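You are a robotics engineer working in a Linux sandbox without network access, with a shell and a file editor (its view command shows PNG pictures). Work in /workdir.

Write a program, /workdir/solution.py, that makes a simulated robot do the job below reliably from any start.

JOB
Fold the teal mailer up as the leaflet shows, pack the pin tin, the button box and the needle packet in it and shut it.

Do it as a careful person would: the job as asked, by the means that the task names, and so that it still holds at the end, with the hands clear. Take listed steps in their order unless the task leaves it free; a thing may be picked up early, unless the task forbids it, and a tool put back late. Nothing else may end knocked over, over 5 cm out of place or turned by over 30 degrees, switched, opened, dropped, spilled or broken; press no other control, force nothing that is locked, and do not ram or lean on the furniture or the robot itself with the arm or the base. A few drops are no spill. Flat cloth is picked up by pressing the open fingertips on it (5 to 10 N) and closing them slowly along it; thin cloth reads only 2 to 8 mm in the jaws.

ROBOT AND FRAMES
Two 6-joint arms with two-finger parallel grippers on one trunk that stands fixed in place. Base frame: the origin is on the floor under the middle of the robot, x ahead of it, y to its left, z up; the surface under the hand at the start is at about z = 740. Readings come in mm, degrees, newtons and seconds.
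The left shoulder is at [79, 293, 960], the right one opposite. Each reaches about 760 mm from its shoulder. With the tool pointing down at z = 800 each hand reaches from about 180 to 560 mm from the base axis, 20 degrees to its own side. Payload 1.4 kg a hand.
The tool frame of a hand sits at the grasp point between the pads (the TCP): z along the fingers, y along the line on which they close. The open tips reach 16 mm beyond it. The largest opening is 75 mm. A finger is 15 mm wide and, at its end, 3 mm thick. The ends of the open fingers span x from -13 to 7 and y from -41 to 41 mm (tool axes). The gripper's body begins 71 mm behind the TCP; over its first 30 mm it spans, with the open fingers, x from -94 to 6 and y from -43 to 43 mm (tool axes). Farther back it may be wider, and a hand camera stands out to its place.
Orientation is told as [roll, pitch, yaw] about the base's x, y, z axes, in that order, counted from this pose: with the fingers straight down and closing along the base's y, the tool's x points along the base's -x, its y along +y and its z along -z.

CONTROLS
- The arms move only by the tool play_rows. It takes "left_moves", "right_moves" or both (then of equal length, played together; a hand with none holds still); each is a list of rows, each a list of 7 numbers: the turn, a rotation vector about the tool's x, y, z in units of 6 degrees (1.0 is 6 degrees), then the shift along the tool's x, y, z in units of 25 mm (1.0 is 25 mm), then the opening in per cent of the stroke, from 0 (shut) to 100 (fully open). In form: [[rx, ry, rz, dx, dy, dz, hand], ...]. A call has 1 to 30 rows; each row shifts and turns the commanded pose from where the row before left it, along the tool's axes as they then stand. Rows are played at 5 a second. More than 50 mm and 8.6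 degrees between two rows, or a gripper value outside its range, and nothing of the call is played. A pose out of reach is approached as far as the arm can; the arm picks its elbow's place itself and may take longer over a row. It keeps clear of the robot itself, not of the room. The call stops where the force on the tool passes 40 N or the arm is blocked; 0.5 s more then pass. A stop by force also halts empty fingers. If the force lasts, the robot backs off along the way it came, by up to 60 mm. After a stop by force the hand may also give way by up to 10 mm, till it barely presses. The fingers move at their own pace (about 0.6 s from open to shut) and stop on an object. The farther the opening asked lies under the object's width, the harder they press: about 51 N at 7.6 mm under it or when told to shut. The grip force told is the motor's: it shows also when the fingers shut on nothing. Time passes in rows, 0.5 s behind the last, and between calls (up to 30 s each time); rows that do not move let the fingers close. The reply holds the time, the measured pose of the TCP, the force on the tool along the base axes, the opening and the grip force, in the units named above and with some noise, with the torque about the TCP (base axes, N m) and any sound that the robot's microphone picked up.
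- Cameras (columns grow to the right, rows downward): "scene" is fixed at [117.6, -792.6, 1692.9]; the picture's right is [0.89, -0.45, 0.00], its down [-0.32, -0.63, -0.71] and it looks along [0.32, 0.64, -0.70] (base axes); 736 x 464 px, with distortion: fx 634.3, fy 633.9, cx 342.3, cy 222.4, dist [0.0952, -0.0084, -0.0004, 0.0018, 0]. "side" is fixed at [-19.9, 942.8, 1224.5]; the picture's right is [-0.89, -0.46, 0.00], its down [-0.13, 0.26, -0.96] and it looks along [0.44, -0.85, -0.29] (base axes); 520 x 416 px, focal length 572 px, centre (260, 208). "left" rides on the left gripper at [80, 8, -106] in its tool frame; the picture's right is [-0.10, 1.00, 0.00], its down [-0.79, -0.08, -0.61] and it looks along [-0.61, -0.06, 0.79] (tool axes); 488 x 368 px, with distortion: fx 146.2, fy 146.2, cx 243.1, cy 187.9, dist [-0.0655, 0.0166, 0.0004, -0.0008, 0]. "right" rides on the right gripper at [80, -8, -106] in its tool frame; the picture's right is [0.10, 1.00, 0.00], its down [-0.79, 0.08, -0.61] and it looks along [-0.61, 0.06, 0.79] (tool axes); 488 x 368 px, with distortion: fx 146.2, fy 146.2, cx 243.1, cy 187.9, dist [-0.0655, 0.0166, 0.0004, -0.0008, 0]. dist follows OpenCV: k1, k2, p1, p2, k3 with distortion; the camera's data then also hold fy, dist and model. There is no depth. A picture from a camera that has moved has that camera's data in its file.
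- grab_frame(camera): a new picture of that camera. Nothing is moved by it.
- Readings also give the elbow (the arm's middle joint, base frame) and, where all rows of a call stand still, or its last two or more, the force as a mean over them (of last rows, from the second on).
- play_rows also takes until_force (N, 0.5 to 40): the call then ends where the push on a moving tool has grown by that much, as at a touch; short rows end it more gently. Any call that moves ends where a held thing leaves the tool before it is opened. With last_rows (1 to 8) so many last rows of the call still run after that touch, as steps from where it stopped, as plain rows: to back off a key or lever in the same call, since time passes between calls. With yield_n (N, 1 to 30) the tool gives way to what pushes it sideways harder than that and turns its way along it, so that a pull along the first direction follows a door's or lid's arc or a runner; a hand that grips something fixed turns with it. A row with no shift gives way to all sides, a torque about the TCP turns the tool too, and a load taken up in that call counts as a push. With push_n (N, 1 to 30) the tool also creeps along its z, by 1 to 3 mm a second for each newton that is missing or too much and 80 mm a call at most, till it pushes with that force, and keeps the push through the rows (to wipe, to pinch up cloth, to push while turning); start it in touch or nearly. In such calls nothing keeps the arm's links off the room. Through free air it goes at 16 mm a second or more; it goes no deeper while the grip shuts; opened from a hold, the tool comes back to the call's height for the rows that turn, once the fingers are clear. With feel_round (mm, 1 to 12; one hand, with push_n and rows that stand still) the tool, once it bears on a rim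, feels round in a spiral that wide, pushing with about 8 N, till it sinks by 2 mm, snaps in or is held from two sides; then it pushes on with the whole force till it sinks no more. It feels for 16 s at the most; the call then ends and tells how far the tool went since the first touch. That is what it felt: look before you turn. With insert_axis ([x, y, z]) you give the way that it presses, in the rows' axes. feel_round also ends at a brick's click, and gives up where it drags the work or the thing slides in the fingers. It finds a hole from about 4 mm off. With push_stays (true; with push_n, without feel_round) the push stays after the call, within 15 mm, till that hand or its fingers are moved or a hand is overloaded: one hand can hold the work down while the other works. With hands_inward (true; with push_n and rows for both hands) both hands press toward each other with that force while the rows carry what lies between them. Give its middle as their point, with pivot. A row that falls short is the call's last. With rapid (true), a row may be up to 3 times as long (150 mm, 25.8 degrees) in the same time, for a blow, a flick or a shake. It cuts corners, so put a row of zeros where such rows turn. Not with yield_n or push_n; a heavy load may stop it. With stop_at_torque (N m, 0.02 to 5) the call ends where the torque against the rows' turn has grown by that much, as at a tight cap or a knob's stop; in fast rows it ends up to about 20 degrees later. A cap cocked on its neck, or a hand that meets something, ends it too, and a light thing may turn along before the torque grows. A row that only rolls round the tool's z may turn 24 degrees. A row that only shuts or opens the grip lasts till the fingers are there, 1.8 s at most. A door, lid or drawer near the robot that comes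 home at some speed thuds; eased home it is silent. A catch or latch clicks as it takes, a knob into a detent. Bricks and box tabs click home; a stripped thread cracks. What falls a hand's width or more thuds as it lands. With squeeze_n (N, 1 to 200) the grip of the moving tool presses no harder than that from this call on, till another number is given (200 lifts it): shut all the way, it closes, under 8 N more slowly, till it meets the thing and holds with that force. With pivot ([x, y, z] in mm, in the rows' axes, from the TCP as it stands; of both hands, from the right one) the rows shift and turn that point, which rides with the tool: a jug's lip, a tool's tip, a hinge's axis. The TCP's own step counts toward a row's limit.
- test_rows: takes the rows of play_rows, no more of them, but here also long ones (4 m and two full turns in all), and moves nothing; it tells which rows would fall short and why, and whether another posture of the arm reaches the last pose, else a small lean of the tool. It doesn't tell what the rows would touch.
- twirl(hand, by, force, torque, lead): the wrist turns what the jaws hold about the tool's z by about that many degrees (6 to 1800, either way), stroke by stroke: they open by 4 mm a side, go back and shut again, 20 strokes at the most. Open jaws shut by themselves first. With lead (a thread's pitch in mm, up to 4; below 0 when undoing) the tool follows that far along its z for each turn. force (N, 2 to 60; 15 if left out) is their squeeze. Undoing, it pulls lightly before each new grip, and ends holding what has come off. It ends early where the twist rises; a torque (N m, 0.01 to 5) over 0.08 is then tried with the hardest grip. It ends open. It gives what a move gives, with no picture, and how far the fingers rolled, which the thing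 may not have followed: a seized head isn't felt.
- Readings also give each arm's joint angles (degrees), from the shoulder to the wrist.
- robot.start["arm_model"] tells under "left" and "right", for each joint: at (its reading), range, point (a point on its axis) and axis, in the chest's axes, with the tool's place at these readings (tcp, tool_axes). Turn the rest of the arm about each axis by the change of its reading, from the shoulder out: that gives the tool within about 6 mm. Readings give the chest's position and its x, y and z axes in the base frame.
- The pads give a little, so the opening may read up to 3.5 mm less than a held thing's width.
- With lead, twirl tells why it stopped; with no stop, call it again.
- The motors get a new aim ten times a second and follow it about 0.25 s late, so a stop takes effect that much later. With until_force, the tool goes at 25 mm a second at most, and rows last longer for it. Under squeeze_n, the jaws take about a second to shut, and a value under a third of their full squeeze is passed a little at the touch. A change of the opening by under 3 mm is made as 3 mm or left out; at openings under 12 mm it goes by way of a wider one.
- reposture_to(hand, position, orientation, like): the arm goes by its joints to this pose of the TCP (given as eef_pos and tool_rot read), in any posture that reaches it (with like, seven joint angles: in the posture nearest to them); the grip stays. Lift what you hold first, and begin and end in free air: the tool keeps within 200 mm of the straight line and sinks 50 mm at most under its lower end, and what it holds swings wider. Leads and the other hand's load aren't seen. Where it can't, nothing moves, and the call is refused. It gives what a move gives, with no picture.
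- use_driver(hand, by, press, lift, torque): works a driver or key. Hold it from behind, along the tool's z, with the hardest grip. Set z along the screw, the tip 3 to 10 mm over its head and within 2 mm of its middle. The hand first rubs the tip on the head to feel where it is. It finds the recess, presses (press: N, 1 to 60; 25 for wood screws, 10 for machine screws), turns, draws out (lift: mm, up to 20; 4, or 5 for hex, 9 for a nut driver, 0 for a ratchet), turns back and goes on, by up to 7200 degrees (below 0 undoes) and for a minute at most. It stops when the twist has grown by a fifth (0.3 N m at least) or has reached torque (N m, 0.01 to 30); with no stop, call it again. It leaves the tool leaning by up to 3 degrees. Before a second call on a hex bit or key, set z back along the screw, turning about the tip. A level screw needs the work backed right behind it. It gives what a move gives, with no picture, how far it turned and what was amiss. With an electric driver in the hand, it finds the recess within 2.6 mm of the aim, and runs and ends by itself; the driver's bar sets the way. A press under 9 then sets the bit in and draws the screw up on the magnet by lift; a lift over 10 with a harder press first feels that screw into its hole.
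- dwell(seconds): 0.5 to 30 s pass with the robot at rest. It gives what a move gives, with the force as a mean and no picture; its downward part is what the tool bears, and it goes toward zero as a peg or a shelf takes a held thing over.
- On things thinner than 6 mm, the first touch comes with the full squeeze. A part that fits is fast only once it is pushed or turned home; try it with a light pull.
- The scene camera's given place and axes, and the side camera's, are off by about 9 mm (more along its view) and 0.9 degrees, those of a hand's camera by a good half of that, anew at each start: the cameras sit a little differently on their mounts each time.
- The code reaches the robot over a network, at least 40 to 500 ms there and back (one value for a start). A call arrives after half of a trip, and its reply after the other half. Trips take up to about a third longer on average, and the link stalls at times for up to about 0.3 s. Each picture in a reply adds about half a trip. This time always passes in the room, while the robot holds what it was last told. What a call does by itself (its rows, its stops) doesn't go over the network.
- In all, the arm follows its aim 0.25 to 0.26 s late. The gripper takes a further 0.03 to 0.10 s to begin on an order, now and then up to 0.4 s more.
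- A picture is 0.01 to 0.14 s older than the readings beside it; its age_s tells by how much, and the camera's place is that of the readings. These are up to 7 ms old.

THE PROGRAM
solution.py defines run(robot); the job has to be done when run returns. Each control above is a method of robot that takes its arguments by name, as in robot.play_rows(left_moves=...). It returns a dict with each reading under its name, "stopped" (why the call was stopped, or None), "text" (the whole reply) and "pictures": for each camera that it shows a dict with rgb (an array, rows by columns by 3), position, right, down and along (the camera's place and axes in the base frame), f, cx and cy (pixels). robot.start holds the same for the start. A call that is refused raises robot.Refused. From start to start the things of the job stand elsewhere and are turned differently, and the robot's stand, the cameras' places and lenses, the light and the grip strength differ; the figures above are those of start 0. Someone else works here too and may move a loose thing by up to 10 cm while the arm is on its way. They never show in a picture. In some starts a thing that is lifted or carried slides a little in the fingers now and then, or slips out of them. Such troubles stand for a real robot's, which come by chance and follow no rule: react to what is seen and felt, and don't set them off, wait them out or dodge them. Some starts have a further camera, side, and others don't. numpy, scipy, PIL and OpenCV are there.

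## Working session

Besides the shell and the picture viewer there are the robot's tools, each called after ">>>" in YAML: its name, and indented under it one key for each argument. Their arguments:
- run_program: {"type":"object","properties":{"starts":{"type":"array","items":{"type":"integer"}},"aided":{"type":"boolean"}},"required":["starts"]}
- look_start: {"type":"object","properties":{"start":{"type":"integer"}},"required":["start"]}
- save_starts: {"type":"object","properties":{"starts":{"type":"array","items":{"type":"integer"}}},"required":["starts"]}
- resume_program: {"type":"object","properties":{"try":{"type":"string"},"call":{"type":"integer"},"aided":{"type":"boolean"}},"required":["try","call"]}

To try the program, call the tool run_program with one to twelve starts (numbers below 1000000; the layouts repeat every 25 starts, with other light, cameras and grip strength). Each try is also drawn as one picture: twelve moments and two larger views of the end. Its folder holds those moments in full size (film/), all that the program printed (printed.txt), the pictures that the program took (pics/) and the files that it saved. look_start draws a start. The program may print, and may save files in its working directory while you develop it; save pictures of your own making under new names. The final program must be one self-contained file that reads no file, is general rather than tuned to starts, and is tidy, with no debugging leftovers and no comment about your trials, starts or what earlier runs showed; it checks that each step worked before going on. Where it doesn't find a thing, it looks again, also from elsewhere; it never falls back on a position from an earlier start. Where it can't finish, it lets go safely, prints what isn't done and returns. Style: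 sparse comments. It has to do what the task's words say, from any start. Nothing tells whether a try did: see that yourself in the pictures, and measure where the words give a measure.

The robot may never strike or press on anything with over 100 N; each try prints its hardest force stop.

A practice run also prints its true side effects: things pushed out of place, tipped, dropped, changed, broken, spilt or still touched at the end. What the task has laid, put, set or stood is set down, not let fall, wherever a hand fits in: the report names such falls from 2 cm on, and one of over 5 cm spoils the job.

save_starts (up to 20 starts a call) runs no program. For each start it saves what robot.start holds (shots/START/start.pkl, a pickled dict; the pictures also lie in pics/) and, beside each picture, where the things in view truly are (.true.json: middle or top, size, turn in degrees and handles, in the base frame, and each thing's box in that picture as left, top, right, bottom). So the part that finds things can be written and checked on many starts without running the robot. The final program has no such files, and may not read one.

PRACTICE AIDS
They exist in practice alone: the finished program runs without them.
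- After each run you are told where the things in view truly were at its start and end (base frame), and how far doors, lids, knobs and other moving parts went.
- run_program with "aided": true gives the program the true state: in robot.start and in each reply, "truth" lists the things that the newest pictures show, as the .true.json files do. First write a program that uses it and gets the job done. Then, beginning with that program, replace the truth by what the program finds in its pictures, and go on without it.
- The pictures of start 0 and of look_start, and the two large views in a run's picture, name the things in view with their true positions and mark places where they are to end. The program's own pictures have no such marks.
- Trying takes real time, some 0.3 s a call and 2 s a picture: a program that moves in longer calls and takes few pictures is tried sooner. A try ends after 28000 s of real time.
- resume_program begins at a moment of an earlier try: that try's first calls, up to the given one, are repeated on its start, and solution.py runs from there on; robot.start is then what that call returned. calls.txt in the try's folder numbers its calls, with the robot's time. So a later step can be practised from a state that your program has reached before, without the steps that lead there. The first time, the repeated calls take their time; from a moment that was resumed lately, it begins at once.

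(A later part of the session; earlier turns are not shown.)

>>> run_program:
  starts: [1,8,9,21]
  aided: true

```text
start 1: the program ran to its end; ended at 841 s after 335 calls; force stops 0; side effects: none; picture: runs/066_start1/film.png
truly, at the start (base frame, mm): teal mailer middle [335.0, -116.0, 741.0], turned -119.0 degrees; pin tin middle [381.0, 148.0, 748.0], turned 152.0 degrees; teal mailer inside top [338.0, -118.0, 743.0], turned -119.0 degrees; button box middle [474.0, 115.0, 748.0], turned -102.0 degrees; needle packet middle [554.0, -29.0, 748.0], turned 133.0 degrees; teal mailer right back ear middle [351.0, -234.0, 741.0], turned to 0.0 degrees (shut 90.0, open 0.0); teal mailer back wall middle [399.0, -152.0, 741.0], turned to -0.0 degrees (shut 90.0, open 0.0); teal mailer right outer wall middle [283.0, -208.0, 741.0], turned to -0.0 degrees (shut 90.0, open 0.0); teal mailer right wall top middle [267.0, -235.0, 741.0], turned to -0.0 degrees (shut 90.0, open 0.0); teal mailer right lid wing middle [419.0, -263.0, 741.0], turned to 0.0 degrees (shut 90.0, open 0.0); teal mailer left front ear middle [318.0, 3.0, 741.0], turned to -0.0 degrees (shut 90.0, open 0.0); teal mailer lid middle [462.0, -188.0, 741.0], turned to -0.0 degrees (shut 90.0, open 0.0); teal mailer right inner wall middle [253.0, -261.0, 741.0], turned to -0.0 degrees (shut 90.0, open 0.0); teal mailer right front ear middle [225.0, -163.0, 741.0], turned to -0.0 degrees (shut 90.0, open 0.0); teal mailer left inner wall middle [417.0, 30.0, 741.0], turned to -0.0 degrees (shut 90.0, open 0.0); teal mailer front wall middle [271.0, -79.0, 741.0], turned to 0.0 degrees (shut 90.0, open 0.0)
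truly, at the end (base frame, mm): teal mailer middle [395.0, -127.0, 741.0], turned 91.0 degrees; pin tin middle [374.0, 189.0, 748.0], turned 179.0 degrees; teal mailer inside top [391.0, -127.0, 743.0], turned 91.0 degrees; button box middle [462.0, 189.0, 748.0], turned 0.0 degrees; needle packet middle [548.0, 189.0, 748.0], turned 179.0 degrees; teal mailer left lid wing middle [320.0, -215.0, 831.0], turned to 0.2 degrees (shut 90.0, open 0.0); teal mailer tuck flap middle [275.0, -128.0, 884.0], turned to 0.3 degrees (shut 90.0, open 0.0); teal mailer lid middle [319.0, -128.0, 831.0], turned to -37.6 degrees (shut 90.0, open 0.0); teal mailer left back ear middle [369.0, -202.0, 768.0], turned to 89.6 degrees (shut 90.0, open 0.0); teal mailer left front ear middle [423.0, -201.0, 768.0], turned to 92.2 degrees (shut 90.0, open 0.0); teal mailer back wall middle [348.0, -128.0, 769.0], turned to 88.4 degrees (shut 90.0, open 0.0); teal mailer right lid wing middle [318.0, -41.0, 831.0], turned to 0.1 degrees (shut 90.0, open 0.0); teal mailer front wall middle [442.0, -127.0, 769.0], turned to 88.2 degrees (shut 90.0, open 0.0); teal mailer right wall top middle [394.0, -52.0, 797.0], turned to 80.4 degrees (shut 90.0, open 0.0); teal mailer left outer wall middle [396.0, -233.0, 742.0], turned to 0.3 degrees (shut 90.0, open 0.0); ribbon reel middle [358.0, -495.0, 778.0], turned 0.0 degrees
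truly, parts that move: teal mailer right back ear turns from 90 (shut) to 0 (open) degrees: 0 at the start, -38.1 to 153 on the way, 89.4 at the end; teal mailer back wall turns from 90 (shut) to 0 (open) degrees: -0 at the start, -0.1 to 149.2 on the way, 88.4 at the end; teal mailer right outer wall turns from 90 (shut) to 0 (open) degrees: -0 at the start, -0 to 90.6 on the way, 89.5 at the end; teal mailer right wall top turns from 90 (shut) to 0 (open) degrees: -0 at the start, -0 to 81.7 on the way, 80.4 at the end; teal mailer right lid wing turns from 90 (shut) to 0 (open) degrees: 0 at the start, -0.5 to 0.2 on the way, 0.1 at the end; teal mailer left front ear turns from 90 (shut) to 0 (open) degrees: -0 at the start, -27.9 to 155.7 on the way, 92.2 at the end; teal mailer lid turns from 90 (shut) to 0 (open) degrees: -0 at the start, -73 to 32.1 on the way, -37.6 at the end; teal mailer right inner wall turns from 90 (shut) to 0 (open) degrees: -0 at the start, -0 to 109.9 on the way, 98.7 at the end

start 8: the program ran to its end; ended at 730 s after 296 calls; force stops 0; side effects: parcel front is still touched; picture: runs/066_start8/film.png
truly, at the start (base frame, mm): teal mailer middle [470.0, -118.0, 741.0], turned 152.0 degrees; pin tin middle [471.0, 161.0, 748.0], turned 65.0 degrees; teal mailer inside top [468.0, -121.0, 743.0], turned 152.0 degrees; button box middle [434.0, 274.0, 748.0], turned -117.0 degrees; needle packet middle [710.0, 260.0, 748.0], turned 23.0 degrees; teal mailer right back ear middle [352.0, -137.0, 741.0], turned to 0.0 degrees (shut 90.0, open 0.0); teal mailer right wall top middle [349.0, -53.0, 741.0], turned to -0.0 degrees (shut 90.0, open 0.0); teal mailer right inner wall middle [323.0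, -39.0, 741.0], turned to -0.0 degrees (shut 90.0, open 0.0); teal mailer right outer wall middle [376.0, -68.0, 741.0], turned to -0.0 degrees (shut 90.0, open 0.0); teal mailer right lid wing middle [324.0, -206.0, 741.0], turned to 0.0 degrees (shut 90.0, open 0.0); teal mailer right front ear middle [420.0, -9.0, 741.0], turned to -0.0 degrees (shut 90.0, open 0.0); teal mailer back wall middle [435.0, -183.0, 741.0], turned to -0.0 degrees (shut 90.0, open 0.0); teal mailer lid middle [401.0, -247.0, 741.0], turned to -0.0 degrees (shut 90.0, open 0.0); teal mailer front wall middle [505.0, -53.0, 741.0], turned to 0.0 degrees (shut 90.0, open 0.0); teal mailer tuck flap middle [369.0, -307.0, 741.0], turned to -0.0 degrees (shut 90.0, open 0.0); teal mailer left back ear middle [519.0, -226.0, 741.0], turned to 0.0 degrees (shut 90.0, open 0.0)
truly, at the end (base frame, mm): teal mailer middle [438.0, -57.0, 742.0], turned 86.0 degrees; pin tin middle [506.0, 294.0, 748.0], turned 179.0 degrees; teal mailer inside top [434.0, -57.0, 743.0], turned 86.0 degrees; button box middle [434.0, 274.0, 748.0], turned -117.0 degrees; needle packet middle [586.0, 249.0, 748.0], turned -90.0 degrees; teal mailer front wall middle [486.0, -61.0, 768.0], turned to 84.7 degrees (shut 90.0, open 0.0); teal mailer left front ear middle [462.0, -138.0, 769.0], turned to 79.2 degrees (shut 90.0, open 0.0); teal mailer left back ear middle [401.0, -131.0, 771.0], turned to 87.3 degrees (shut 90.0, open 0.0); teal mailer left outer wall middle [431.0, -163.0, 742.0], turned to 0.5 degrees (shut 90.0, open 0.0); teal mailer right lid wing middle [354.0, 35.0, 826.0], turned to 0.6 degrees (shut 90.0, open 0.0); teal mailer back wall middle [386.0, -54.0, 769.0], turned to 80.0 degrees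 (shut 90.0, open 0.0); teal mailer right front ear middle [471.0, 16.0, 769.0], turned to 89.3 degrees (shut 90.0, open 0.0); teal mailer left wall top middle [429.0, -194.0, 742.0], turned to -0.0 degrees (shut 90.0, open 0.0); teal mailer right wall top middle [442.0, 18.0, 797.0], turned to 76.4 degrees (shut 90.0, open 0.0); teal mailer right inner wall middle [442.0, 14.0, 771.0], turned to 102.7 degrees (shut 90.0, open 0.0); teal mailer right outer wall middle [443.0, 21.0, 769.0], turned to 89.6 degrees (shut 90.0, open 0.0)
truly, parts that move: teal mailer right back ear turns from 90 (shut) to 0 (open) degrees: 0 at the start, -35.1 to 150.4 on the way, 89.3 at the end; teal mailer right wall top turns from 90 (shut) to 0 (open) degrees: -0 at the start, -0 to 83.9 on the way, 76.4 at the end; teal mailer right inner wall turns from 90 (shut) to 0 (open) degrees: -0 at the start, -0 to 110.5 on the way, 102.7 at the end; teal mailer right outer wall turns from 90 (shut) to 0 (open) degrees: -0 at the start, -0.1 to 90.6 on the way, 89.6 at the end; teal mailer right lid wing turns from 90 (shut) to 0 (open) degrees: 0 at the start, 0 to 0.9 on the way, 0.6 at the end; teal mailer right front ear turns from 90 (shut) to 0 (open) degrees: -0 at the start, -20.2 to 148.5 on the way, 89.3 at the end; teal mailer back wall turns from 90 (shut) to 0 (open) degrees: -0 at the start, -0.1 to 148.5 on the way, 80 at the end; teal mailer lid turns from 90 (shut) to 0 (open) degrees: -0 at the start, -73.1 to 38.7 on the way, -38.5 at the end

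start 9: the program ran to its end; ended at 1211 s after 475 calls; force stops 1, the hardest at 40 N; side effects: none; picture: runs/066_start9/film.png
truly, at the start (base frame, mm): teal mailer middle [365.0, -244.0, 741.0], turned 118.0 degrees; pin tin middle [501.0, 20.0, 748.0], turned -77.0 degrees; teal mailer inside top [361.0, -246.0, 743.0], turned 118.0 degrees; button box middle [406.0, -28.0, 748.0], turned 75.0 degrees; needle packet middle [312.0, 29.0, 748.0], turned 97.0 degrees; teal mailer back wall middle [299.0, -278.0, 741.0], turned to -0.0 degrees (shut 90.0, open 0.0); teal mailer lid middle [235.0, -312.0, 741.0], turned to -0.0 degrees (shut 90.0, open 0.0); teal mailer right back ear middle [257.0, -193.0, 741.0], turned to 0.0 degrees (shut 90.0, open 0.0); teal mailer right lid wing middle [195.0, -235.0, 741.0], turned to 0.0 degrees (shut 90.0, open 0.0); teal mailer left back ear middle [345.0, -361.0, 741.0], turned to 0.0 degrees (shut 90.0, open 0.0); teal mailer left lid wing middle [275.0, -388.0, 741.0], turned to 0.0 degrees (shut 90.0, open 0.0); teal mailer tuck flap middle [174.0, -344.0, 741.0], turned to -0.0 degrees (shut 90.0, open 0.0); teal mailer right outer wall middle [316.0, -150.0, 741.0], turned to -0.0 degrees (shut 90.0, open 0.0); teal mailer left outer wall middle [414.0, -338.0, 741.0], turned to -0.0 degrees (shut 90.0, open 0.0); teal mailer right wall top middle [301.0, -123.0, 741.0], turned to -0.0 degrees (shut 90.0, open 0.0); teal mailer front wall middle [430.0, -210.0, 741.0], turned to 0.0 degrees (shut 90.0, open 0.0)
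truly, at the end (base frame, mm): teal mailer middle [376.0, -80.0, 741.0], turned 103.0 degrees; pin tin middle [404.0, -102.0, 751.0], turned -76.0 degrees; teal mailer inside top [372.0, -81.0, 743.0], turned 103.0 degrees; button box middle [391.0, -44.0, 751.0], turned 103.0 degrees; needle packet middle [351.0, -87.0, 751.0], turned 103.0 degrees; ribbon reel middle [358.0, -545.0, 778.0], turned 0.0 degrees; ribbon reel middle [304.0, -545.0, 778.0], turned 0.0 degrees; ribbon reel middle [412.0, -545.0, 778.0], turned 0.0 degrees; teal mailer right wall top middle [359.0, -7.0, 797.0], turned to 84.2 degrees (shut 90.0, open 0.0); ribbon reel middle [466.0, -545.0, 778.0], turned 0.0 degrees; reel holder middle [412.0, -545.0, 747.0], turned 0.0 degrees; teal mailer right outer wall middle [359.0, -4.0, 769.0], turned to 89.5 degrees (shut 90.0, open 0.0); teal mailer right front ear middle [386.0, -1.0, 768.0], turned to 89.4 degrees (shut 90.0, open 0.0); teal mailer right inner wall middle [360.0, -11.0, 770.0], turned to 95.0 degrees (shut 90.0, open 0.0); teal mailer right lid wing middle [360.0, -16.0, 775.0], turned to 93.9 degrees (shut 90.0, open 0.0); ribbon reel middle [520.0, -545.0, 778.0], turned 0.0 degrees
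truly, parts that move: teal mailer back wall turns from 90 (shut) to 0 (open) degrees: -0 at the start, -0 to 151.8 on the way, 91.3 at the end; teal mailer lid turns from 90 (shut) to 0 (open) degrees: -0 at the start, -93.1 to 91.5 on the way, 90.8 at the end; teal mailer right back ear turns from 90 (shut) to 0 (open) degrees: 0 at the start, -48.2 to 150.8 on the way, 89.4 at the end; teal mailer right lid wing turns from 90 (shut) to 0 (open) degrees: 0 at the start, -0.4 to 157.9 on the way, 93.9 at the end; teal mailer left back ear turns from 90 (shut) to 0 (open) degrees: 0 at the start, -48.2 to 151.4 on the way, 89.4 at the end; teal mailer left lid wing turns from 90 (shut) to 0 (open) degrees: 0 at the start, -0.1 to 157.3 on the way, 93.5 at the end; teal mailer tuck flap turns from 90 (shut) to 0 (open) degrees: -0 at the start, -19.1 to 143.5 on the way, 88.7 at the end; teal mailer right outer wall turns from 90 (shut) to 0 (open) degrees: -0 at the start, -0.1 to 90.7 on the way, 89.5 at the end

start 21: the program ran to its end; ended at 578 s after 210 calls; force stops 0; side effects: none; picture: runs/066_start21/film.png
truly, at the start (base frame, mm): teal mailer middle [273.0, -124.0, 741.0], turned -98.0 degrees; pin tin middle [339.0, 127.0, 748.0], turned 3.0 degrees; teal mailer inside top [277.0, -124.0, 743.0], turned -98.0 degrees; button box middle [434.0, 53.0, 748.0], turned -173.0 degrees; needle packet middle [441.0, 133.0, 748.0], turned -112.0 degrees; teal mailer back wall middle [347.0, -134.0, 741.0], turned to -0.0 degrees (shut 90.0, open 0.0); teal mailer left back ear middle [358.0, -40.0, 741.0], turned to 0.0 degrees (shut 90.0, open 0.0); teal mailer right back ear middle [331.0, -228.0, 741.0], turned to 0.0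 degrees (shut 90.0, open 0.0); teal mailer front wall middle [200.0, -113.0, 741.0], turned to 0.0 degrees (shut 90.0, open 0.0); teal mailer left outer wall middle [288.0, -19.0, 741.0], turned to -0.0 degrees (shut 90.0, open 0.0); teal mailer right outer wall middle [258.0, -229.0, 741.0], turned to -0.0 degrees (shut 90.0, open 0.0); teal mailer lid middle [418.0, -145.0, 741.0], turned to -0.0 degrees (shut 90.0, open 0.0); teal mailer left wall top middle [293.0, 12.0, 741.0], turned to -0.0 degrees (shut 90.0, open 0.0); teal mailer left front ear middle [215.0, -19.0, 741.0], turned to -0.0 degrees (shut 90.0, open 0.0); teal mailer right wall top middle [254.0, -259.0, 741.0], turned to -0.0 degrees (shut 90.0, open 0.0); teal mailer right front ear middle [188.0, -207.0, 741.0], turned to -0.0 degrees (shut 90.0, open 0.0)
truly, at the end (base frame, mm): teal mailer middle [352.0, -7.0, 741.0], turned 175.0 degrees; pin tin middle [329.0, 192.0, 748.0], turned -1.0 degrees; teal mailer inside top [352.0, -11.0, 743.0], turned 175.0 degrees; button box middle [490.0, 193.0, 748.0], turned 180.0 degrees; needle packet middle [415.0, 192.0, 748.0], turned -1.0 degrees; teal mailer front wall middle [356.0, 41.0, 769.0], turned to 87.4 degrees (shut 90.0, open 0.0); teal mailer right front ear middle [262.0, 53.0, 767.0], turned to -13.1 degrees (shut 90.0, open 0.0); teal mailer back wall middle [348.0, -55.0, 769.0], turned to 86.2 degrees (shut 90.0, open 0.0); teal mailer lid middle [345.0, -89.0, 828.0], turned to -42.1 degrees (shut 90.0, open 0.0); teal mailer right lid wing middle [259.0, -82.0, 828.0], turned to 0.2 degrees (shut 90.0, open 0.0); teal mailer right outer wall middle [246.0, 2.0, 742.0], turned to 0.2 degrees (shut 90.0, open 0.0); teal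 mailer right back ear middle [255.0, -57.0, 767.0], turned to -28.6 degrees (shut 90.0, open 0.0); teal mailer left front ear middle [450.0, 38.0, 767.0], turned to -13.1 degrees (shut 90.0, open 0.0); teal mailer right wall top middle [215.0, 4.0, 742.0], turned to -0.0 degrees (shut 90.0, open 0.0); teal mailer left lid wing middle [432.0, -96.0, 828.0], turned to 0.3 degrees (shut 90.0, open 0.0); teal mailer right inner wall middle [186.0, 7.0, 742.0], turned to -0.0 degrees (shut 90.0, open 0.0)
truly, parts that move: teal mailer back wall turns from 90 (shut) to 0 (open) degrees: -0 at the start, -0.1 to 153.3 on the way, 86.2 at the end; teal mailer left back ear turns from 90 (shut) to 0 (open) degrees: 0 at the start, -53.6 to 0.3 on the way, -28.6 at the end; teal mailer right back ear turns from 90 (shut) to 0 (open) degrees: 0 at the start, -53.6 to 0.3 on the way, -28.6 at the end; teal mailer front wall turns from 90 (shut) to 0 (open) degrees: 0 at the start, 0 to 146.9 on the way, 87.4 at the end; teal mailer left outer wall turns from 90 (shut) to 0 (open) degrees: -0 at the start, -0.1 to 0.5 on the way, 0 at the end; teal mailer right outer wall turns from 90 (shut) to 0 (open) degrees: -0 at the start, -0 to 1.1 on the way, 0.2 at the end; teal mailer lid turns from 90 (shut) to 0 (open) degrees: -0 at the start, -77.6 to 41.9 on the way, -42.1 at the end; teal mailer left wall top turns from 90 (shut) to 0 (open) degrees: -0 at the start, -0.3 to 1.1 on the way, -0.3 at the end
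```

```bash
cd /workdir; cat > lg <<'E'
#!/bin/bash
# lg pattern [fromstep] : logs without the routine lines
for d in $(ls -d /workdir/runs/$1*); do echo "== $(basename $d)"; awk -v a=${2:-0} -v b=${3:-99} '/^\[/{s=substr($1,2)+0} s>=a && s<=b' $d/log.txt | sed 's/  */ /g; s/; the commanded pose is now the measured one//; s/stopped in //' | cut -c1-200 | tr '\n' '|' | sed 's/|\[/\n[/g; s/|!!/\n!!/g'; echo; done
E
./lg 066
```

```text
== 066_start1
[0] find the mailer t=0 call=0 F1| survey | 333,-116,241 err -1.6,0.0,-0.4 | table | 202,814,230,-460 | 379,147,-28 err -2.0,-1.3,-0 z748 tilt0 | 471,113,78 err -2.6,-2.0,0 z748 tilt0 | 552,-29,-45 err -2.2,0.2,2 z748 tilt0
[1] put the pin tin aside t=88 call=32 F4| pick pin 382,147,-28 err 0.1,-2.4,0 z748 tilt0 w 33.3
[2] put the button box aside t=113 call=43 F4| pick but 471,112,78 err -1.5,-3.2,-0 z748 tilt0 w 32.8
[3] put the needle packet aside t=138 call=54 F7| pick nee 556,-36,-47 err 0.9,-7.2,1 z748 tilt0 w 24.7
[4] lay the blank out t=158 call=65 F5| blank 333,-116,241 err -1.7,-0.2,-0.4| blank 412,-40,200 err 0.7,-0.6,-0.7| blank 398,-1,181 err -1.6,1.9,0.3
[5] fold the back wall t=229 call=100 F20| look l #20 396,-4,181 err -3.8,-0.6,0.0 mv 3| look r #21 400,-3,181 err -0.4,-0.1,-0.0 mv 3| look r #22 400,-5,181 err 0.5,-1.0,0.1 mv 2 back 3/0 lid -3| look r #23 396,-4,181 err -2.6,-0.3,0.2 mv 3 back 10/8 lid 8/10| push lag 0.6| look l #24 400,-5,181 err 0.3,1.6,0.3 mv 4 back 86/87 lid -34/-37 bear- -26/-19
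[6] fold the front wall t=340 call=142 F24| look l #25 400,-8,181 err -2.0,0.4,0.2 mv 2 front 43/45| push lag 0.4| look l #26 400,-10,181 err -2.5,-1.5,0.1 mv 3 front 88/87
[7] fold the right front ear t=423 call=174 F27| carry l 398,-62,90| look r #27 399,-64,90 err -0.1,1.1,-0.1 mv 2| push lag -0.3| look r #28 398,-63,89 err -1.1,1.2,0.5 mv 1 front 87/90 fear- 92/92
[8] fold the right back ear t=482 call=194 F13| push lag -0.6| look r #29 398,-63,89 err -0.8,1.2,0.5 mv 0 back 73/72 bear- 91/90
[9] fold the left back ear t=516 call=205 F12| look r #30 401,-62,90 err 0.1,2.5,-0.3 mv 3| carry r 433,-134,83| look l #31 432,-139,83 err -1.8,-3.4,0.3 mv 6| push lag -1.5| look l #32 432,-140,83 err -1.7,-3.7,0.2 mv 0 back 72/74 bear+ 95/90
[10] fold the left front ear t=581 call=231 F12| push lag -1.1| look l #33 430,-139,83 err -3.1,-2.5,-0.6 mv 2 front 81/88 fear+ 96/94
[11] roll and lock the left side wall t=614 call=242 F11| carry r 386,-130,90| look l #34 385,-129,90 err -1.9,-1.8,-0.0 mv 2 front 82/88| look l #35 382,-126,89 err -0.4,-0.8,-0.2 mv 5 back 81/84 bear+ 95/83| STOP 265 ['row 3 (left hand): the held thing left the tool'] qL 44,64,53,63,89,39 qR 4,38,107,29,39,-78| STOP 266 ['row 4 (left hand): the held thing left the tool'] qL 44,64,52,64,89,39 qR 4,39,106,31,39,-78| look l #36 388,-129,91 err -3.3,-1.0,0.8 mv 7 front 81/88 back 80/80 owal+ -96/90 wtop+ -37/74 iwal+ -24/105
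!! Could not roll and lock the left side wall: the side wall did not lock.| look r #37 390,-128,90 err 0.3,-0.1,-0.1 mv 3 wtop+ -37/74 iwal+ -24/105| look l #38++ 390,-128,90 err -1.7,-0.1,-0.1 mv 0 owal+ -96/90 wtop+ -37/74 iwal+ -24/105
!! Could not roll and lock the left side wall: the mailer does not look as it should.| look r #41 392,-128,90 err 0.0,0.3,-0.2 mv 2 wtop+ -37/74 iwal+ -24/105| look l #42 387,-127,92 err -6.3,1.8,1.6 mv 5 front 79/87 back 85/80 lid -42 owal+ -96/90 wtop+ -37/74 iwal+ -24/105| STOP 315 ['row 7 (left hand): the held thing left the tool'] qL 45,65,52,64,90,41 qR 4,40,104,32,38,-78| 322 heard: click| look l #43 390,-129,91 err -3.6,-2.3,0.6 mv 4 front 82/88 back 89/88 lid -37/-38 owal+ 89 wtop+ 69 iwal+ 89/99
[12] roll and lock the right side wall t=814 call=325 F21| look l #44++ 390,-129,91 err -4.6,-2.3,-0.4 mv 0 wtop+ 90/80
!! Could not roll and lock the right side wall: the mailer does not look as it should.|cut at 840.5 335|
== 066_start21
[0] find the mailer t=0 call=0 F1| survey | 271,-123,262 err -1.7,1.4,-0.4 | table | 150,772,234,-452 | 337,126,3 err -2.1,-0.6,-0 z748 tilt0 | 433,53,7 err -1.4,-0.1,0 z748 tilt0 | 440,133,68 err -1.1,-0.1,-0 z748 tilt0
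[1] put the pin tin aside t=92 call=31 F4| pick pin 340,126,4 err 0.5,0.3,1 z748 tilt0 w 33.0
[2] put the button box aside t=122 call=42 F4| pick but 434,52,7 err 0.4,0.9,1 z748 tilt0 w 32.6
[3] put the needle packet aside t=144 call=53 F3| pick nee 439,131,67 err -1.4,-3.4,0 z748 tilt0 w 24.8
[4] lay the blank out t=174 call=64 F3| blank 271,-123,262 err -1.7,1.3,-0.4| blank 223,-112,249 err -0.9,-0.2,-0.5| blank 306,-23,196 err -0.1,2.4,-0.4| blank 345,8,175 err -0.1,3.0,-0.5
[5] fold the back wall t=301 call=116 F21| look l #21 343,5,175 err -1.7,-0.0,-0.4 mv 3| look r #22 346,5,175 err 0.5,0.9,-0.4 mv 2| look r #23 344,6,175 err -1.1,2.5,-0.4 mv 2 back 2/0 lid -2/0| look r #24 344,6,175 err -1.0,2.0,-0.4 mv 0 back 6/5 lid 14| push lag -1.6| look l #25 345,1,175 err -0.3,0.5,-0.2 mv 5 back 88/89 lid -38/-39
[6] fold the front wall t=424 call=158 F23| look l #26 350,-8,175 err -1.9,-1.7,0.1 mv 11 front 47/46| push lag 0.3| look l #27 349,-7,175 err -2.5,0.5,0.3 mv 1 front 86/87
[7] fold the right front ear t=519 call=190 F31| STOP 192 ["left hand out of reach, approached as far as the arm can: row 2 (row 2: the arm would meet the robot's body; short by 3.0 mm and 0.0 degrees)"] qL 57,6,137,-1,126,39 qR -12,22,91,80,83,-39
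!! Could not fold the right front ear: out of reach.| look l #28 351,-7,175 err -1.4,0.0,0.1 mv 1| STOP 201 ["left hand out of reach, approached as far as the arm can: row 2 (row 2: the arm would meet the robot's body; short by 5.0 mm and 0.0 degrees)"] qL 57,7,137,-1,126,39 qR -12,22,91,80,83,-39
!! Could not fold the right front ear: out of reach.| look l #29 351,-7,175 err -1.5,0.1,0.2 mv 0| STOP 210 ["left hand out of reach, approached as far as the arm can: row 3 (row 3: the arm would meet the robot's body; short by 12.0 mm and 0.0 degrees)"] qL 57,8,136,-1,127,38 qR -12,21,91,80,83,-3
!! Could not fold the right front ear: out of reach.|cut at 577.4 210|
== 066_start8
[0] find the mailer t=0 call=0 F1| survey | 469,-117,152 err -0.9,1.0,-0.1 | table | 346,812,334,-348 | 469,162,65 err -1.6,1.2,0 z748 tilt0 | 433,276,64 err -1.1,1.8,1 z748 tilt0 | 710,263,24 err 0.3,2.8,1 z748 tilt0
[1] put the pin tin aside t=77 call=30 F4| pick pin 472,158,67 err 1.5,-3.3,1 z748 tilt0 w 33.4
[2] put the button box aside t=106 call=41 F5
[3] put the needle packet aside t=106 call=41 F0| pick nee 717,258,23 err 6.4,0.3,0 z748 tilt0 w 24.6
[4] lay the blank out t=127 call=52 F9| blank 469,-117,152 err -1.0,1.0,-0.1| blank 456,36,180 err 0.4,-0.7,-0.2| blank 433,73,179 err -1.0,1.4,0.5
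[5] fold the back wall t=194 call=87 F20| look l #19 432,72,179 err -2.2,0.2,0.1 mv 2| look r #20 434,71,179 err -0.3,-0.7,0.1 mv 2| look r #21 434,73,179 err 0.2,2.0,0.3 mv 2 back 1/0 lid -1| look r #22 434,71,179 err -0.3,0.5,0.2 mv 2 back 6/6 lid 13/13| push lag 0.3| look l #23 431,70,179 err -1.5,1.4,-0.5 mv 2 back 88/87 lid -38/-37 bear+ -26/-17 bear- -28/-17
[6] fold the front wall t=299 call=129 F23| look l #24 430,67,178 err -2.0,0.8,0.0 mv 4 front 45/46 back 82/82 lid -44/-38 bear+ -24/-17| push lag 0.4| look l #25 432,66,178 err -0.4,1.1,0.2 mv 2 front 86/85 lid -38/-38
[7] fold the right front ear t=385 call=161 F25| carry l 438,13,90| look r #26 434,13,90 err -0.4,1.7,0.3 mv 4| push lag 0.6| look r #27 434,12,90 err -0.2,1.4,-0.1 mv 0 front 86/87 fear- 92/90
[8] fold the right back ear t=441 call=181 F15| push lag 0.6| look r #28 434,12,90 err -0.3,2.4,0.1 mv 0 back 73/73 bear- 88
[9] fold the left back ear t=475 call=192 F14| look r #29 437,11,89 err 0.0,0.6,-0.5 mv 4| carry r 430,-21,88| look l #30 426,-21,88 err -0.5,0.8,-0.1 mv 5| push lag 0.4| look l #31 425,-22,88 err -0.8,0.0,-0.3 mv 1 back 73/73 bear+ 92/89
[10] fold the left front ear t=537 call=218 F12| carry r 434,-57,89| look l #32 434,-55,89 err -0.6,0.6,0.3 mv 2| push lag 0.9| look l #33 433,-58,90 err -0.8,-0.8,0.6 mv 3 front 80/84 fear+ 88/88
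[11] roll and lock the left side wall t=582 call=235 F10| look l #34 433,-54,88 err 1.0,1.0,0.1 mv 4 back 81/83| STOP 252 ['row 6 (left hand): the held thing left the tool'] qL 36,56,68,51,90,35 qR 13,49,88,30,40,-66| look l #35 439,-56,88 err -0.1,0.9,0.4 mv 6 front 81/86 back 79/80 owal+ -52/90 wtop+ -33/76 iwal+ -25/103
!! Could not roll and lock the left side wall: the side wall did not lock.| look r #36 437,-56,88 err -1.6,2.6,0.0 mv 2 owal+ -49/90 wtop+ -33/76 iwal+ -25/103| look l #37++ 437,-56,88 err -1.6,0.6,1.0 mv 0 wtop+ -33/76 iwal+ -25/103
!! Could not roll and lock the left side wall: the mailer does not look as it should.| look r #40 438,-57,87 err -0.1,0.2,-0.1 mv 1 wtop+ -33/76 iwal+ -25/103| look l #41++ 438,-57,87 err -0.1,0.2,0.9 mv 0 owal+ -49/90 wtop+ -33/76 iwal+ -25/103
!! Could not roll and lock the left side wall: the mailer does not look as it should.|cut at 729.8 296|
== 066_start9
[0] find the mailer t=0 call=0 F1| survey | 365,-244,118 err -0.4,-0.3,-0.2 | table | 202,836,182,-504 | 500,20,-77 err -0.6,0.4,0 z748 tilt0 | 405,-28,75 err -0.8,-0.5,-0 z748 tilt0 | 311,28,-82 err -1.0,-1.3,1 z748 tilt0
[1] put the pin tin aside t=89 call=32 F4| pick pin 502,17,-77 err 2.5,-3.2,0 z748 tilt0 w 33.2
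[2] put the button box aside t=119 call=43 F4| pick but 405,-30,76 err -0.0,-2.6,-0 z748 tilt0 w 32.8
[3] put the needle packet aside t=143 call=54 F3| pick nee 311,26,-83 err 0.8,-2.6,0 z748 tilt0 w 24.9
[4] lay the blank out t=166 call=65 F2| blank 365,-244,118 err -0.4,-0.3,-0.1| blank 420,-97,162 err -2.1,1.7,0.5| blank 418,-48,170 err -1.6,1.2,0.3
[5] fold the back wall t=241 call=101 F19| look l #20 419,-50,170 err -1.0,-0.6,0.2 mv 2| look r #21 420,-49,171 err -0.2,-0.2,0.5 mv 1| look r #22 421,-48,170 err 0.5,0.9,0.3 mv 1 back 2/0 lid -3| look r #23 419,-51,171 err -0.5,-1.9,0.7 mv 3 back 2/4 lid 19/15| STOP 129 ['stops so far: 1, the hardest at 40 N', 'row 2 (left hand): the force on the tool passed its limit at 40 N (the readings are from after the stop)'] qL 29,64,64,44,58,21 qR -14,41,128,-5,27,
!! Could not fold the back wall: row 2 (left hand): the force on the tool passed its limit at 40 N (the readings are from after the stop).| look l #24 420,-46,170 err -1.0,0.8,0.4 mv 5| look r #25 421,-47,170 err 0.3,0.8,0.4 mv 2| push lag -0.4| look l #26 421,-51,170 err -0.1,-0.8,0.5 mv 4 back 87/89 lid -36/-38
[6] fold the front wall t=400 call=160 F22| look l #27 422,-55,171 err -1.2,0.1,-0.3 mv 4 front 44/46| push lag 0.4| look l #28 423,-54,171 err 0.4,0.8,-0.1 mv 2 front 87/86
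[7] fold the right front ear t=483 call=192 F30| carry l 426,-109,90| look r #29 425,-101,90 err 0.0,1.5,0.3 mv 8| push lag -0.4| look r #30 425,-101,90 err -0.0,1.5,0.0 mv 0 front 85/87 fear- 89/90
[8] fold the right back ear t=544 call=212 F15| push lag -0.6| look r #31 425,-100,90 err -0.0,2.3,0.3 mv 1 back 73/74 bear- 92/90
[9] fold the left back ear t=579 call=223 F10| look r #32 427,-103,90 err -0.7,1.1,0.3 mv 4| carry r 426,-107,88| look l #33 423,-110,88 err 0.0,-0.6,-0.3 mv 3| push lag -1.1| look l #34 421,-110,88 err -1.5,-1.3,-0.4 mv 2 back 75/75 bear+ 90
[10] fold the left front ear t=646 call=249 F10| carry r 420,-203,87| look l #35 423,-203,88 err -1.0,-0.5,-0.3 mv 3| push lag -1.2| look l #36 423,-202,88 err -0.9,-0.3,0.2 mv 0 front 83/87 fear+ 92/92
[11] roll and lock the left side wall t=693 call=266 F10| carry r 351,-171,90| look l #37 351,-170,90 err -0.8,-0.5,-0.1 mv 1| look l #38 352,-168,90 err 0.4,0.1,0.7 mv 2 back 83/84 bear+ 90/82| 295 heard: click| look l #39 351,-168,90 err 0.7,-0.2,0.4 mv 2 front 81/88 back 86/88 lid -32/-40 owal+ 87 wtop+ 110 iwal+ 89/94
[12] roll and lock the right side wall t=771 call=298 F21| look l #40 356,-170,88 err 2.8,-2.1,-1.5 mv 5 lid -42/-40| carry l 361,-82,94| look r #41 364,-77,94 err 0.2,0.9,-0.0 mv 6| STOP 322 ['stops so far: 1, the hardest at 40 N', 'row 3 (right hand): the held thing left the tool'] qL 33,43,104,-1,50,-41 qR 26,32,113,30,90,23| 329 heard: click| look r #42 365,-77,95 err 0.1,1.6,0.6 mv 1 owal- 87 wtop- 72/89 iwal- 60/90
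[13] place the mailer for packing t=849 call=332 F17
[14] pack the pin tin t=861 call=336 F2| look l #43 369,-83,95 err 3.3,-1.1,-0.1 mv 7| pick pin 492,139,1 err 2.0,-1.2,-0 z748 tilt0 w 33.2| inside pin True -28,-22,10 yaw1 tilt0
[15] pack the button box t=899 call=352 F3| look l #46 372,-83,94 err 2.7,-1.1,0.2 mv 2| pick but 406,139,180 err 1.8,-0.7,0 z748 tilt0 w 32.8| inside but True 32,-21,10 yaw0 tilt0
[16] pack the needle packet t=932 call=367 F3| look l #49+ 372,-82,94 err 1.6,-0.5,0.4 mv 1| pick nee 315,141,-0 err 0.6,-0.4,-0 z748 tilt0 w 24.9| inside nee True -1,25,10 yaw0 tilt0
[17] fold the right wing t=970 call=384 F4| look l #53 367,-85,94 err -0.9,-2.6,0.4 mv 5| carry l 370,-85,120| look r #54 368,-82,121 err -0.7,0.1,1.0 mv 3| look r #55 371,-82,120 err 1.2,0.8,-0.8 mv 3 lid -40 wwin- 97/94
[18] fold the left wing t=1029 call=406 F12| carry l 373,-82,90| look r #56 378,-79,89 err 2.4,3.2,-0.7 mv 6| carry r 380,-79,60| look l #57 379,-84,60 err 2.4,-0.5,-0.0 mv 5 wwin- 92| look l #58 379,-82,60 err 2.5,-0.4,0.3 mv 1 lid -40 wwin+ 97
[19] fold the tuck t=1106 call=436 F13| carry r 376,-79,105| look l #59 377,-79,105 err 2.6,0.1,-0.1 mv 1| look l #60 374,-82,105 err 0.8,-2.9,0.0 mv 4 lid -43 tuck 86
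[20] shut the lid t=1157 call=453 F12| STOP 463 ['stops so far: 1, the hardest at 40 N', 'row 14 (left hand): the held thing left the tool'] qL 33,64,49,65,42,-31 qR -20,18,95,73,87,-51| look l #61 378,-82,104 err 1.7,-2.0,1.1 mv 4 lid 81/91 tuck 88/89
!! The mailer is folded, packed and shut.|
```

```bash
cd /workdir && ./trc 066_start1 257 272 | cut -c1-170; echo; ./trc 066_start1 307 323| cut -c1-170; echo; ./trc 066_start8 243 258| cut -c1-170; echo; ./trc 066_start9 280 296| cut -c1-170;echo; ./trc 066_start9 315 330| cut -c1-170
```

```text
257 travel:799 l 213,-11,65 d2,4,-0 F-0,-2,-0 w0.0 r -23,-48,32 d11,2,9 F0,1,9 w2.6
258 fold_side:1564 l 210,-15,67 d-1,-0,2 F0,2,1 w0.0 r -24,-57,76 d0,-2,1 F1,-0,-1 w2.6 front=65 back=81 box-2,-13,1,23
259 fold_side:1565 l 176,-14,5 d-1,1,-0 F2,0,2 w0.0 r -26,-57,76 d-3,-2,1 F-1,-2,1 w2.6 box-6,-14,1,24
260 fold_side:1566 l 173,-12,20 d1,-2,1 F1,-1,-1 w0.0 r -25,-56,35 d-1,-1,0 F-3,1,2 w2.6 front=88 owal+=10 wtop+=8 iwal+=7 box-4,-10,1,1
261 bear_down:1259 r -26,-55,32 d8,-4,9 F-3,-1,11 w2.6
262 fold_side:1568 l 71,17,65 d-2,-1,1 F3,2,1 w50.4 bear+=91 owal+=91 wtop+=18 iwal+=12
263 fold_side:1569 l 62,16,35 d-3,-2,9 F-0,-1,3 w27.8 wtop+=80 iwal+=61
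264 lock_side:1582 l 70,15,22 d-5,-3,6 F-3,-3,1 w27.8 iwal+=82
265 lock_side:1583 l 70,15,23 d-5,-3,7 F-1,1,-0 w13.8 r -24,-56,34 d10,-5,11 F0,-0,1 w2.6 fear+=89 wtop+=70 iwal+=107
266 lock_side:1583 l 72,14,22 d-3,-4,6 F0,-0,-0 w9.4 iwal+=110 box-2,-9,1,0
267 lock_side:1583 l 73,14,21 d-2,-4,5 F-4,-2,4 w9.4 r -27,-56,32 d7,-5,8 F0,-1,9 w2.6
268 lock_side:1584 l 73,14,15 d-2,-4,7 F-0,1,10 w9.6 wtop+=75 iwal+=105
269 lock_side:1585 l 79,15,15 d4,-3,3 F1,2,0 w24.4
270 lock_side:1586 l 79,16,84 d4,-2,2 F-1,-1,-1 w24.4
271 lock_side:1588 l 79,3,78 d5,-2,1 F-2,-2,1 w0.0
272 lock_side:1590 l 75,5,60 d1,-0,-4 F1,1,-0 w0.0

307 travel:799 l 213,-17,65 d2,-2,0 F-0,0,1 w0.0 r -29,-51,31 d9,-3,8 F-1,-0,11 w2.6
308 fold_side:1564 l 211,-17,65 d-0,-2,0 F0,1,-0 w0.0 r -28,-55,75 d-0,-2,0 F0,-1,-1 w2.6 front=86 box-2,-9,-2,2
309 fold_side:1565 l 177,-17,5 d-0,-2,0 F1,1,1 w0.0
310 fold_side:1566 l 172,-11,19 d0,-1,-1 F-1,-1,-0 w0.0 r -27,-53,33 d1,-0,-2 F-0,2,2 w2.6 box-0,-7,-2,0
311 bear_down:1259 r -29,-53,31 d9,-4,8 F-1,-2,12 w2.6
312 fold_side:1568 l 70,17,64 d-2,-1,-0 F1,0,1 w50.4
313 fold_side:1569 l 66,15,25 d2,-3,-1 F-3,-3,0 w27.6 wtop+=73
314 lock_side:1582 l 76,15,16 d1,-3,-0 F-2,-2,-1 w27.6
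315 lock_side:1583 l 75,15,17 d-0,-3,1 F-0,-0,1 w12.7 r -28,-53,34 d10,-5,10 F1,0,-0 w2.6
316 lock_side:1583 l 75,14,17 d-0,-4,1 F3,2,-1 w8.8 r -28,-53,32 d10,-4,8 F0,-2,10 w2.6
317 lock_side:1584 l 75,15,11 d0,-3,3 F-1,-0,7 w9.4
318 lock_side:1585 l 76,17,12 d1,-1,-0 F1,0,-0 w25.2
319 lock_side:1586 l 76,16,82 d1,-2,0 F-1,1,-1 w25.2
320 lock_side:1588 l 74,3,77 d0,-2,0 F-1,-1,0 w0.0
321 lock_side:1590 l 73,5,61 d-1,0,-3 F0,-1,1 w0.0
322 lock_side:1591 l 75,6,55 d-9,2,14 F0,-1,21 w0.0 wtop+=80 iwal+=99
323 lock_side:1592 l 74,3,128 d0,-2,1 F0,0,-0 w0.0 back=88

244 travel:799 l 212,-14,62 d1,1,-3 F-0,2,2 w0.0 r -29,-49,29 d9,1,8 F-0,-0,9 w2.5
245 fold_side:1564 l 209,-14,64 d-2,1,-1 F0,-1,-1 w0.0 r -29,-57,73 d-3,-1,-2 F0,0,-1 w2.5 front=63 box-5,-10,1,23
246 fold_side:1565 l 176,-12,0 d-1,3,-5 F1,0,2 w0.0
247 fold_side:1566 l 173,-9,15 d1,1,-4 F1,1,-1 w0.0 r -29,-55,32 d-3,1,-3 F-2,2,2 w2.5 front=86 back=79 owal+=10 wtop+=6 iwal+=6 box-5,-6,1,1
248 bear_down:1259 r -30,-54,29 d8,-3,8 F-3,-1,11 w2.5
249 fold_side:1568 l 72,20,61 d-0,2,-3 F4,2,1 w50.4 fear+=92 bear+=91 owal+=91 wtop+=16 iwal+=12
250 fold_side:1569 l 62,19,26 d-2,1,-0 F-1,-2,1 w28.3 fear+=89 wtop+=82 iwal+=68
251 lock_side:1582 l 70,19,17 d-5,1,1 F-3,-2,1 w28.3 iwal+=81
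252 lock_side:1583 l 72,19,17 d-3,1,1 F-1,-0,1 w9.2 r -28,-54,31 d10,-4,10 F-1,1,3 w2.5 wtop+=70 iwal+=110 box-3,-5,-0,0
253 lock_side:1583 l 74,17,17 d-1,-1,1 F-2,2,1 w9.2 r -31,-54,29 d7,-4,8 F1,-2,9 w2.5
254 lock_side:1584 l 75,17,10 d-0,-1,2 F-0,1,10 w9.4 wtop+=77 iwal+=103
255 lock_side:1585 l 79,17,10 d4,-1,-2 F0,-1,0 w25.3
256 lock_side:1586 l 78,16,81 d3,-2,-1 F0,0,-1 w25.3
257 lock_side:1588 l 77,3,76 d3,-2,-1 F-0,-0,-0 w0.0
258 lock_side:1590 l 75,5,62 d1,0,-2 F-0,-0,1 w0.0

281 travel:799 l 215,-22,72 d4,-7,7 F-1,-1,-2 w0.0 r -27,-48,31 d8,-1,6 F-1,0,6 w2.4
282 fold_side:1564 l 211,-16,66 d0,-1,1 F0,1,1 w0.0 r -26,-51,76 d-0,-2,1 F0,1,-2 w2.4 front=65 box-0,-7,0,22
283 fold_side:1565 l 179,-18,5 d2,-3,1 F1,1,2 w0.0
284 fold_side:1566 l 176,-13,19 d4,-3,0 F0,-2,-2 w0.0 r -26,-48,33 d0,1,-1 F1,1,1 w2.4 front=86 back=82 owal+=11 wtop+=7 iwal+=6 box1,1,0,1
285 bear_down:1259 r -28,-47,31 d8,-1,6 F0,1,7 w2.4
286 fold_side:1568 l 75,18,61 d3,0,-4 F4,1,1 w52.4 bear+=92 owal+=91 wtop+=22 iwal+=12 box-1,2,0,0
287 fold_side:1569 l 65,17,25 d1,-1,-1 F-2,-2,2 w28.2 wtop+=89 iwal+=61
288 lock_side:1582 l 72,15,13 d-3,-3,-3 F-4,-3,0 w28.2 bear+=89 iwal+=72
289 lock_side:1583 l 75,16,14 d-0,-2,-2 F2,4,-0 w9.0 fear+=89 wtop+=70 iwal+=110
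290 lock_side:1584 l 76,16,2 d1,-2,-6 F2,2,-0 w8.8 wtop+=74 iwal+=106
291 lock_side:1585 l 78,16,7 d3,-2,-5 F-2,-2,-1 w24.6
292 lock_side:1586 l 77,17,81 d2,-1,-1 F0,0,0 w24.6
293 lock_side:1588 l 74,5,74 d0,-0,-3 F-2,-3,-0 w0.0
294 lock_side:1590 l 75,4,61 d1,-1,-3 F2,2,-0 w0.0
295 lock_side:1591 l 76,5,53 d-10,2,12 F-0,-1,21 w0.0 back=88 wtop+=85 iwal+=94
296 lock_side:1592 l 75,6,127 d1,1,0 F-2,-3,1 w0.0 box-0,2,0,2

315 fold_side:1564 l 23,-47,74 d2,-3,-1 F0,-0,-2 w2.4 r -211,-15,65 d0,-0,0 F0,-0,1 w0.0 box-2,-3,0,0
316 fold_side:1565 r -177,-16,5 d0,-1,0 F-1,-0,-1 w0.0
317 fold_side:1566 l 23,-46,32 d2,-2,-3 F2,1,1 w2.4 r -175,-10,19 d-3,-0,-0 F-0,1,1 w0.0 owal-=14 wtop-=8 iwal-=7 box-3,-1,0,0
318 bear_down:1259 l 25,-46,29 d-12,-12,12 F-1,-1,10 w2.4
319 fold_side:1568 r -74,17,64 d-1,-1,-0 F-3,-2,-1 w53.0 owal-=90 wtop-=22 iwal-=12
320 fold_side:1569 r -66,19,25 d-2,1,-1 F1,-0,4 w28.4 wtop-=99 iwal-=47
321 lock_side:1582 r -71,19,15 d4,1,-1 F2,1,3 w28.4 iwal-=59
322 lock_side:1583 l 23,-46,32 d-14,-13,15 F-1,-0,1 w2.4 r -74,20,15 d1,2,-1 F-0,1,0 w13.6 wtop-=70 iwal-=108
323 lock_side:1583 l 26,-46,29 d-11,-13,12 F1,0,7 w2.4 r -76,19,14 d-1,1,-2 F0,1,2 w8.4
324 lock_side:1584 r -77,19,13 d-2,1,5 F0,1,15 w8.4
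325 lock_side:1585 r -77,19,14 d-2,1,2 F-0,2,-0 w25.3 wtop-=76 iwal-=103
326 lock_side:1586 r -77,17,83 d-2,-1,1 F1,-0,-1 w25.3
327 lock_side:1588 r -74,5,76 d-0,0,-1 F-0,1,0 w0.0
328 lock_side:1590 r -74,6,62 d0,1,-2 F1,-0,-1 w0.0
329 lock_side:1591 r -76,5,54 d4,4,5 F-0,-1,17 w0.0 wtop-=89 iwal-=90
330 lock_side:1592 r -74,5,127 d0,0,0 F1,-0,-1 w0.0
```

```bash
cd /workdir && ./trc 066_start1 273 275 | cut -c1-170; ./trc 066_start8 259 261| cut -c1-170; echo; ./trc 066_start9 122 131| cut -c1-190; echo; ./trc 066_start21 190 193; ./trc 066_start9 455 475| cut -c1-170
```

```text
273 lock_side:1591 l 77,5,53 d-7,1,12 F2,0,17 w0.0
274 lock_side:1592 l 74,5,129 d-0,-0,2 F-2,-3,-0 w0.0
275 travel:799 l 67,-1,150 d-2,1,2 F0,0,-0 w0.0
259 lock_side:1591 l 78,6,52 d-4,3,9 F1,2,17 w0.0
260 lock_side:1592 l 75,4,127 d1,-1,-0 F1,0,-0 w0.0
261 travel:799 l -27,46,214 d-1,3,-0 F-0,0,-0 w0.0

122 fold_back_wall:1451 r -6,241,1 d1,10,1 F-0,4,-1 w0.0
123 fold_back_wall:1452 r -7,142,148 d0,0,-1 F-1,1,1 w0.0 back=24 lid=44 tuck=6
124 fold_back_wall:1453 r -8,271,76 d-1,-1,0 F1,-0,0 w0.0 back=4 tuck=1
125 travel:799 r -43,166,127 d-0,-2,1 F1,1,0 w0.0 lid=15
127 travel:799 l -0,-26,-1 d-1,17,19 F1,-2,18 w0.0 r 10,248,69 d0,-1,1 F1,-1,2 w49.9
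128 take_lid:1426 r -4,164,28 d2,-1,2 F0,1,1 w31.9
129 grip_card:1240 l 1,-21,3 d-0,22,23 F4,-1,2 w0.0 r -4,162,30 d2,-3,4 F-0,1,-0 w2.2 lid=22
130 withdraw:1716 l -1,-23,2 d-1,-2,-1 F-1,0,5 w0.0 r 1,161,26 d5,-1,-4 F0,0,1 w16.1 lid=18
131 withdraw:1718 r 7,207,97 d4,0,-4 F0,-0,-1 w16.1 back=12 lid=24

191 travel:799 l 28,-48,124 d2,-0,-1 F-1,2,0 w29.9 r -10,359,179 d0,-1,0 F-0,-0,1 w0.0
192 take_wall:1253 l 28,-47,107 d2,0,72 F-0,-1,0 w29.9
193 withdraw:1716 l 28,-49,105 d0,-1,-2 F1,-0,2 w43.9 r -9,356,178 d1,-3,-1 F1,1,-1 w0.0
455 shut:1692 l 35,96,146 d3,-1,-2 F-0,-0,1 w72.2
456 shut:1693 l 12,69,118 d2,-1,-1 F1,1,0 w72.2
457 shut:1695 l 11,25,142 d1,1,-1 F-1,1,-0 w72.2 front=91 lid=-7
458 shut:1696 l 9,28,126 d-1,-7,2 F2,1,3 w34.5 lid=9 tuck=119
459 let_go:1264 r -19,-47,36 d2,0,1 F-1,-1,-2 w2.6
460 let_go:1265 l 9,29,126 d-1,-5,2 F2,-0,1 w34.5 r -19,-48,36 d2,-1,1 F-1,-1,-1 w29.7 box2,1,-1,0
461 let_go:1266 r -92,-50,118 d-1,-3,3 F1,1,0 w29.7
462 travel:799 r -313,130,178 d1,0,-0 F-2,-2,0 w29.7
463 shut:1698 l 8,-21,79 d-2,2,8 F-1,-1,1 w25.7 lid=63 tuck=130
464 shut:1698 l 8,-24,74 d-2,-1,3 F1,3,4 w26.0 lid=66
465 shut:1700 l 9,-34,77 d-1,5,3 F-2,-1,2 w54.8 lid=64 tuck=106 box3,-1,-2,0
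466 shut:1701 l 8,-42,59 d-2,2,3 F1,3,3 w55.0 lid=88 tuck=92 box1,-3,-2,0
467 shut:1703 l 10,-42,53 d-19,-5,13 F-1,-0,14 w54.8 lid=92 tuck=88
468 shut:1704 l 9,-46,127 d-1,-1,2 F-0,-0,-2 w54.8
469 shut:1705
470 travel:799 l 63,-37,191 d-1,-1,-0 F-1,-2,0 w54.8
472 withdraw:1716 l 65,-33,193 d1,-0,2 F-1,0,-1 w68.6 r -314,128,178 d-0,-0,-1 F1,1,-0 w29.7
473 travel:799 l 270,-16,182 d2,2,4 F1,1,-1 w68.6
474 withdraw:1716 l 268,-19,178 d-0,-1,-0 F-1,-2,2 w68.6 r -314,127,178 d-0,-1,0 F2,1,-0 w43.6
475 travel:799
```

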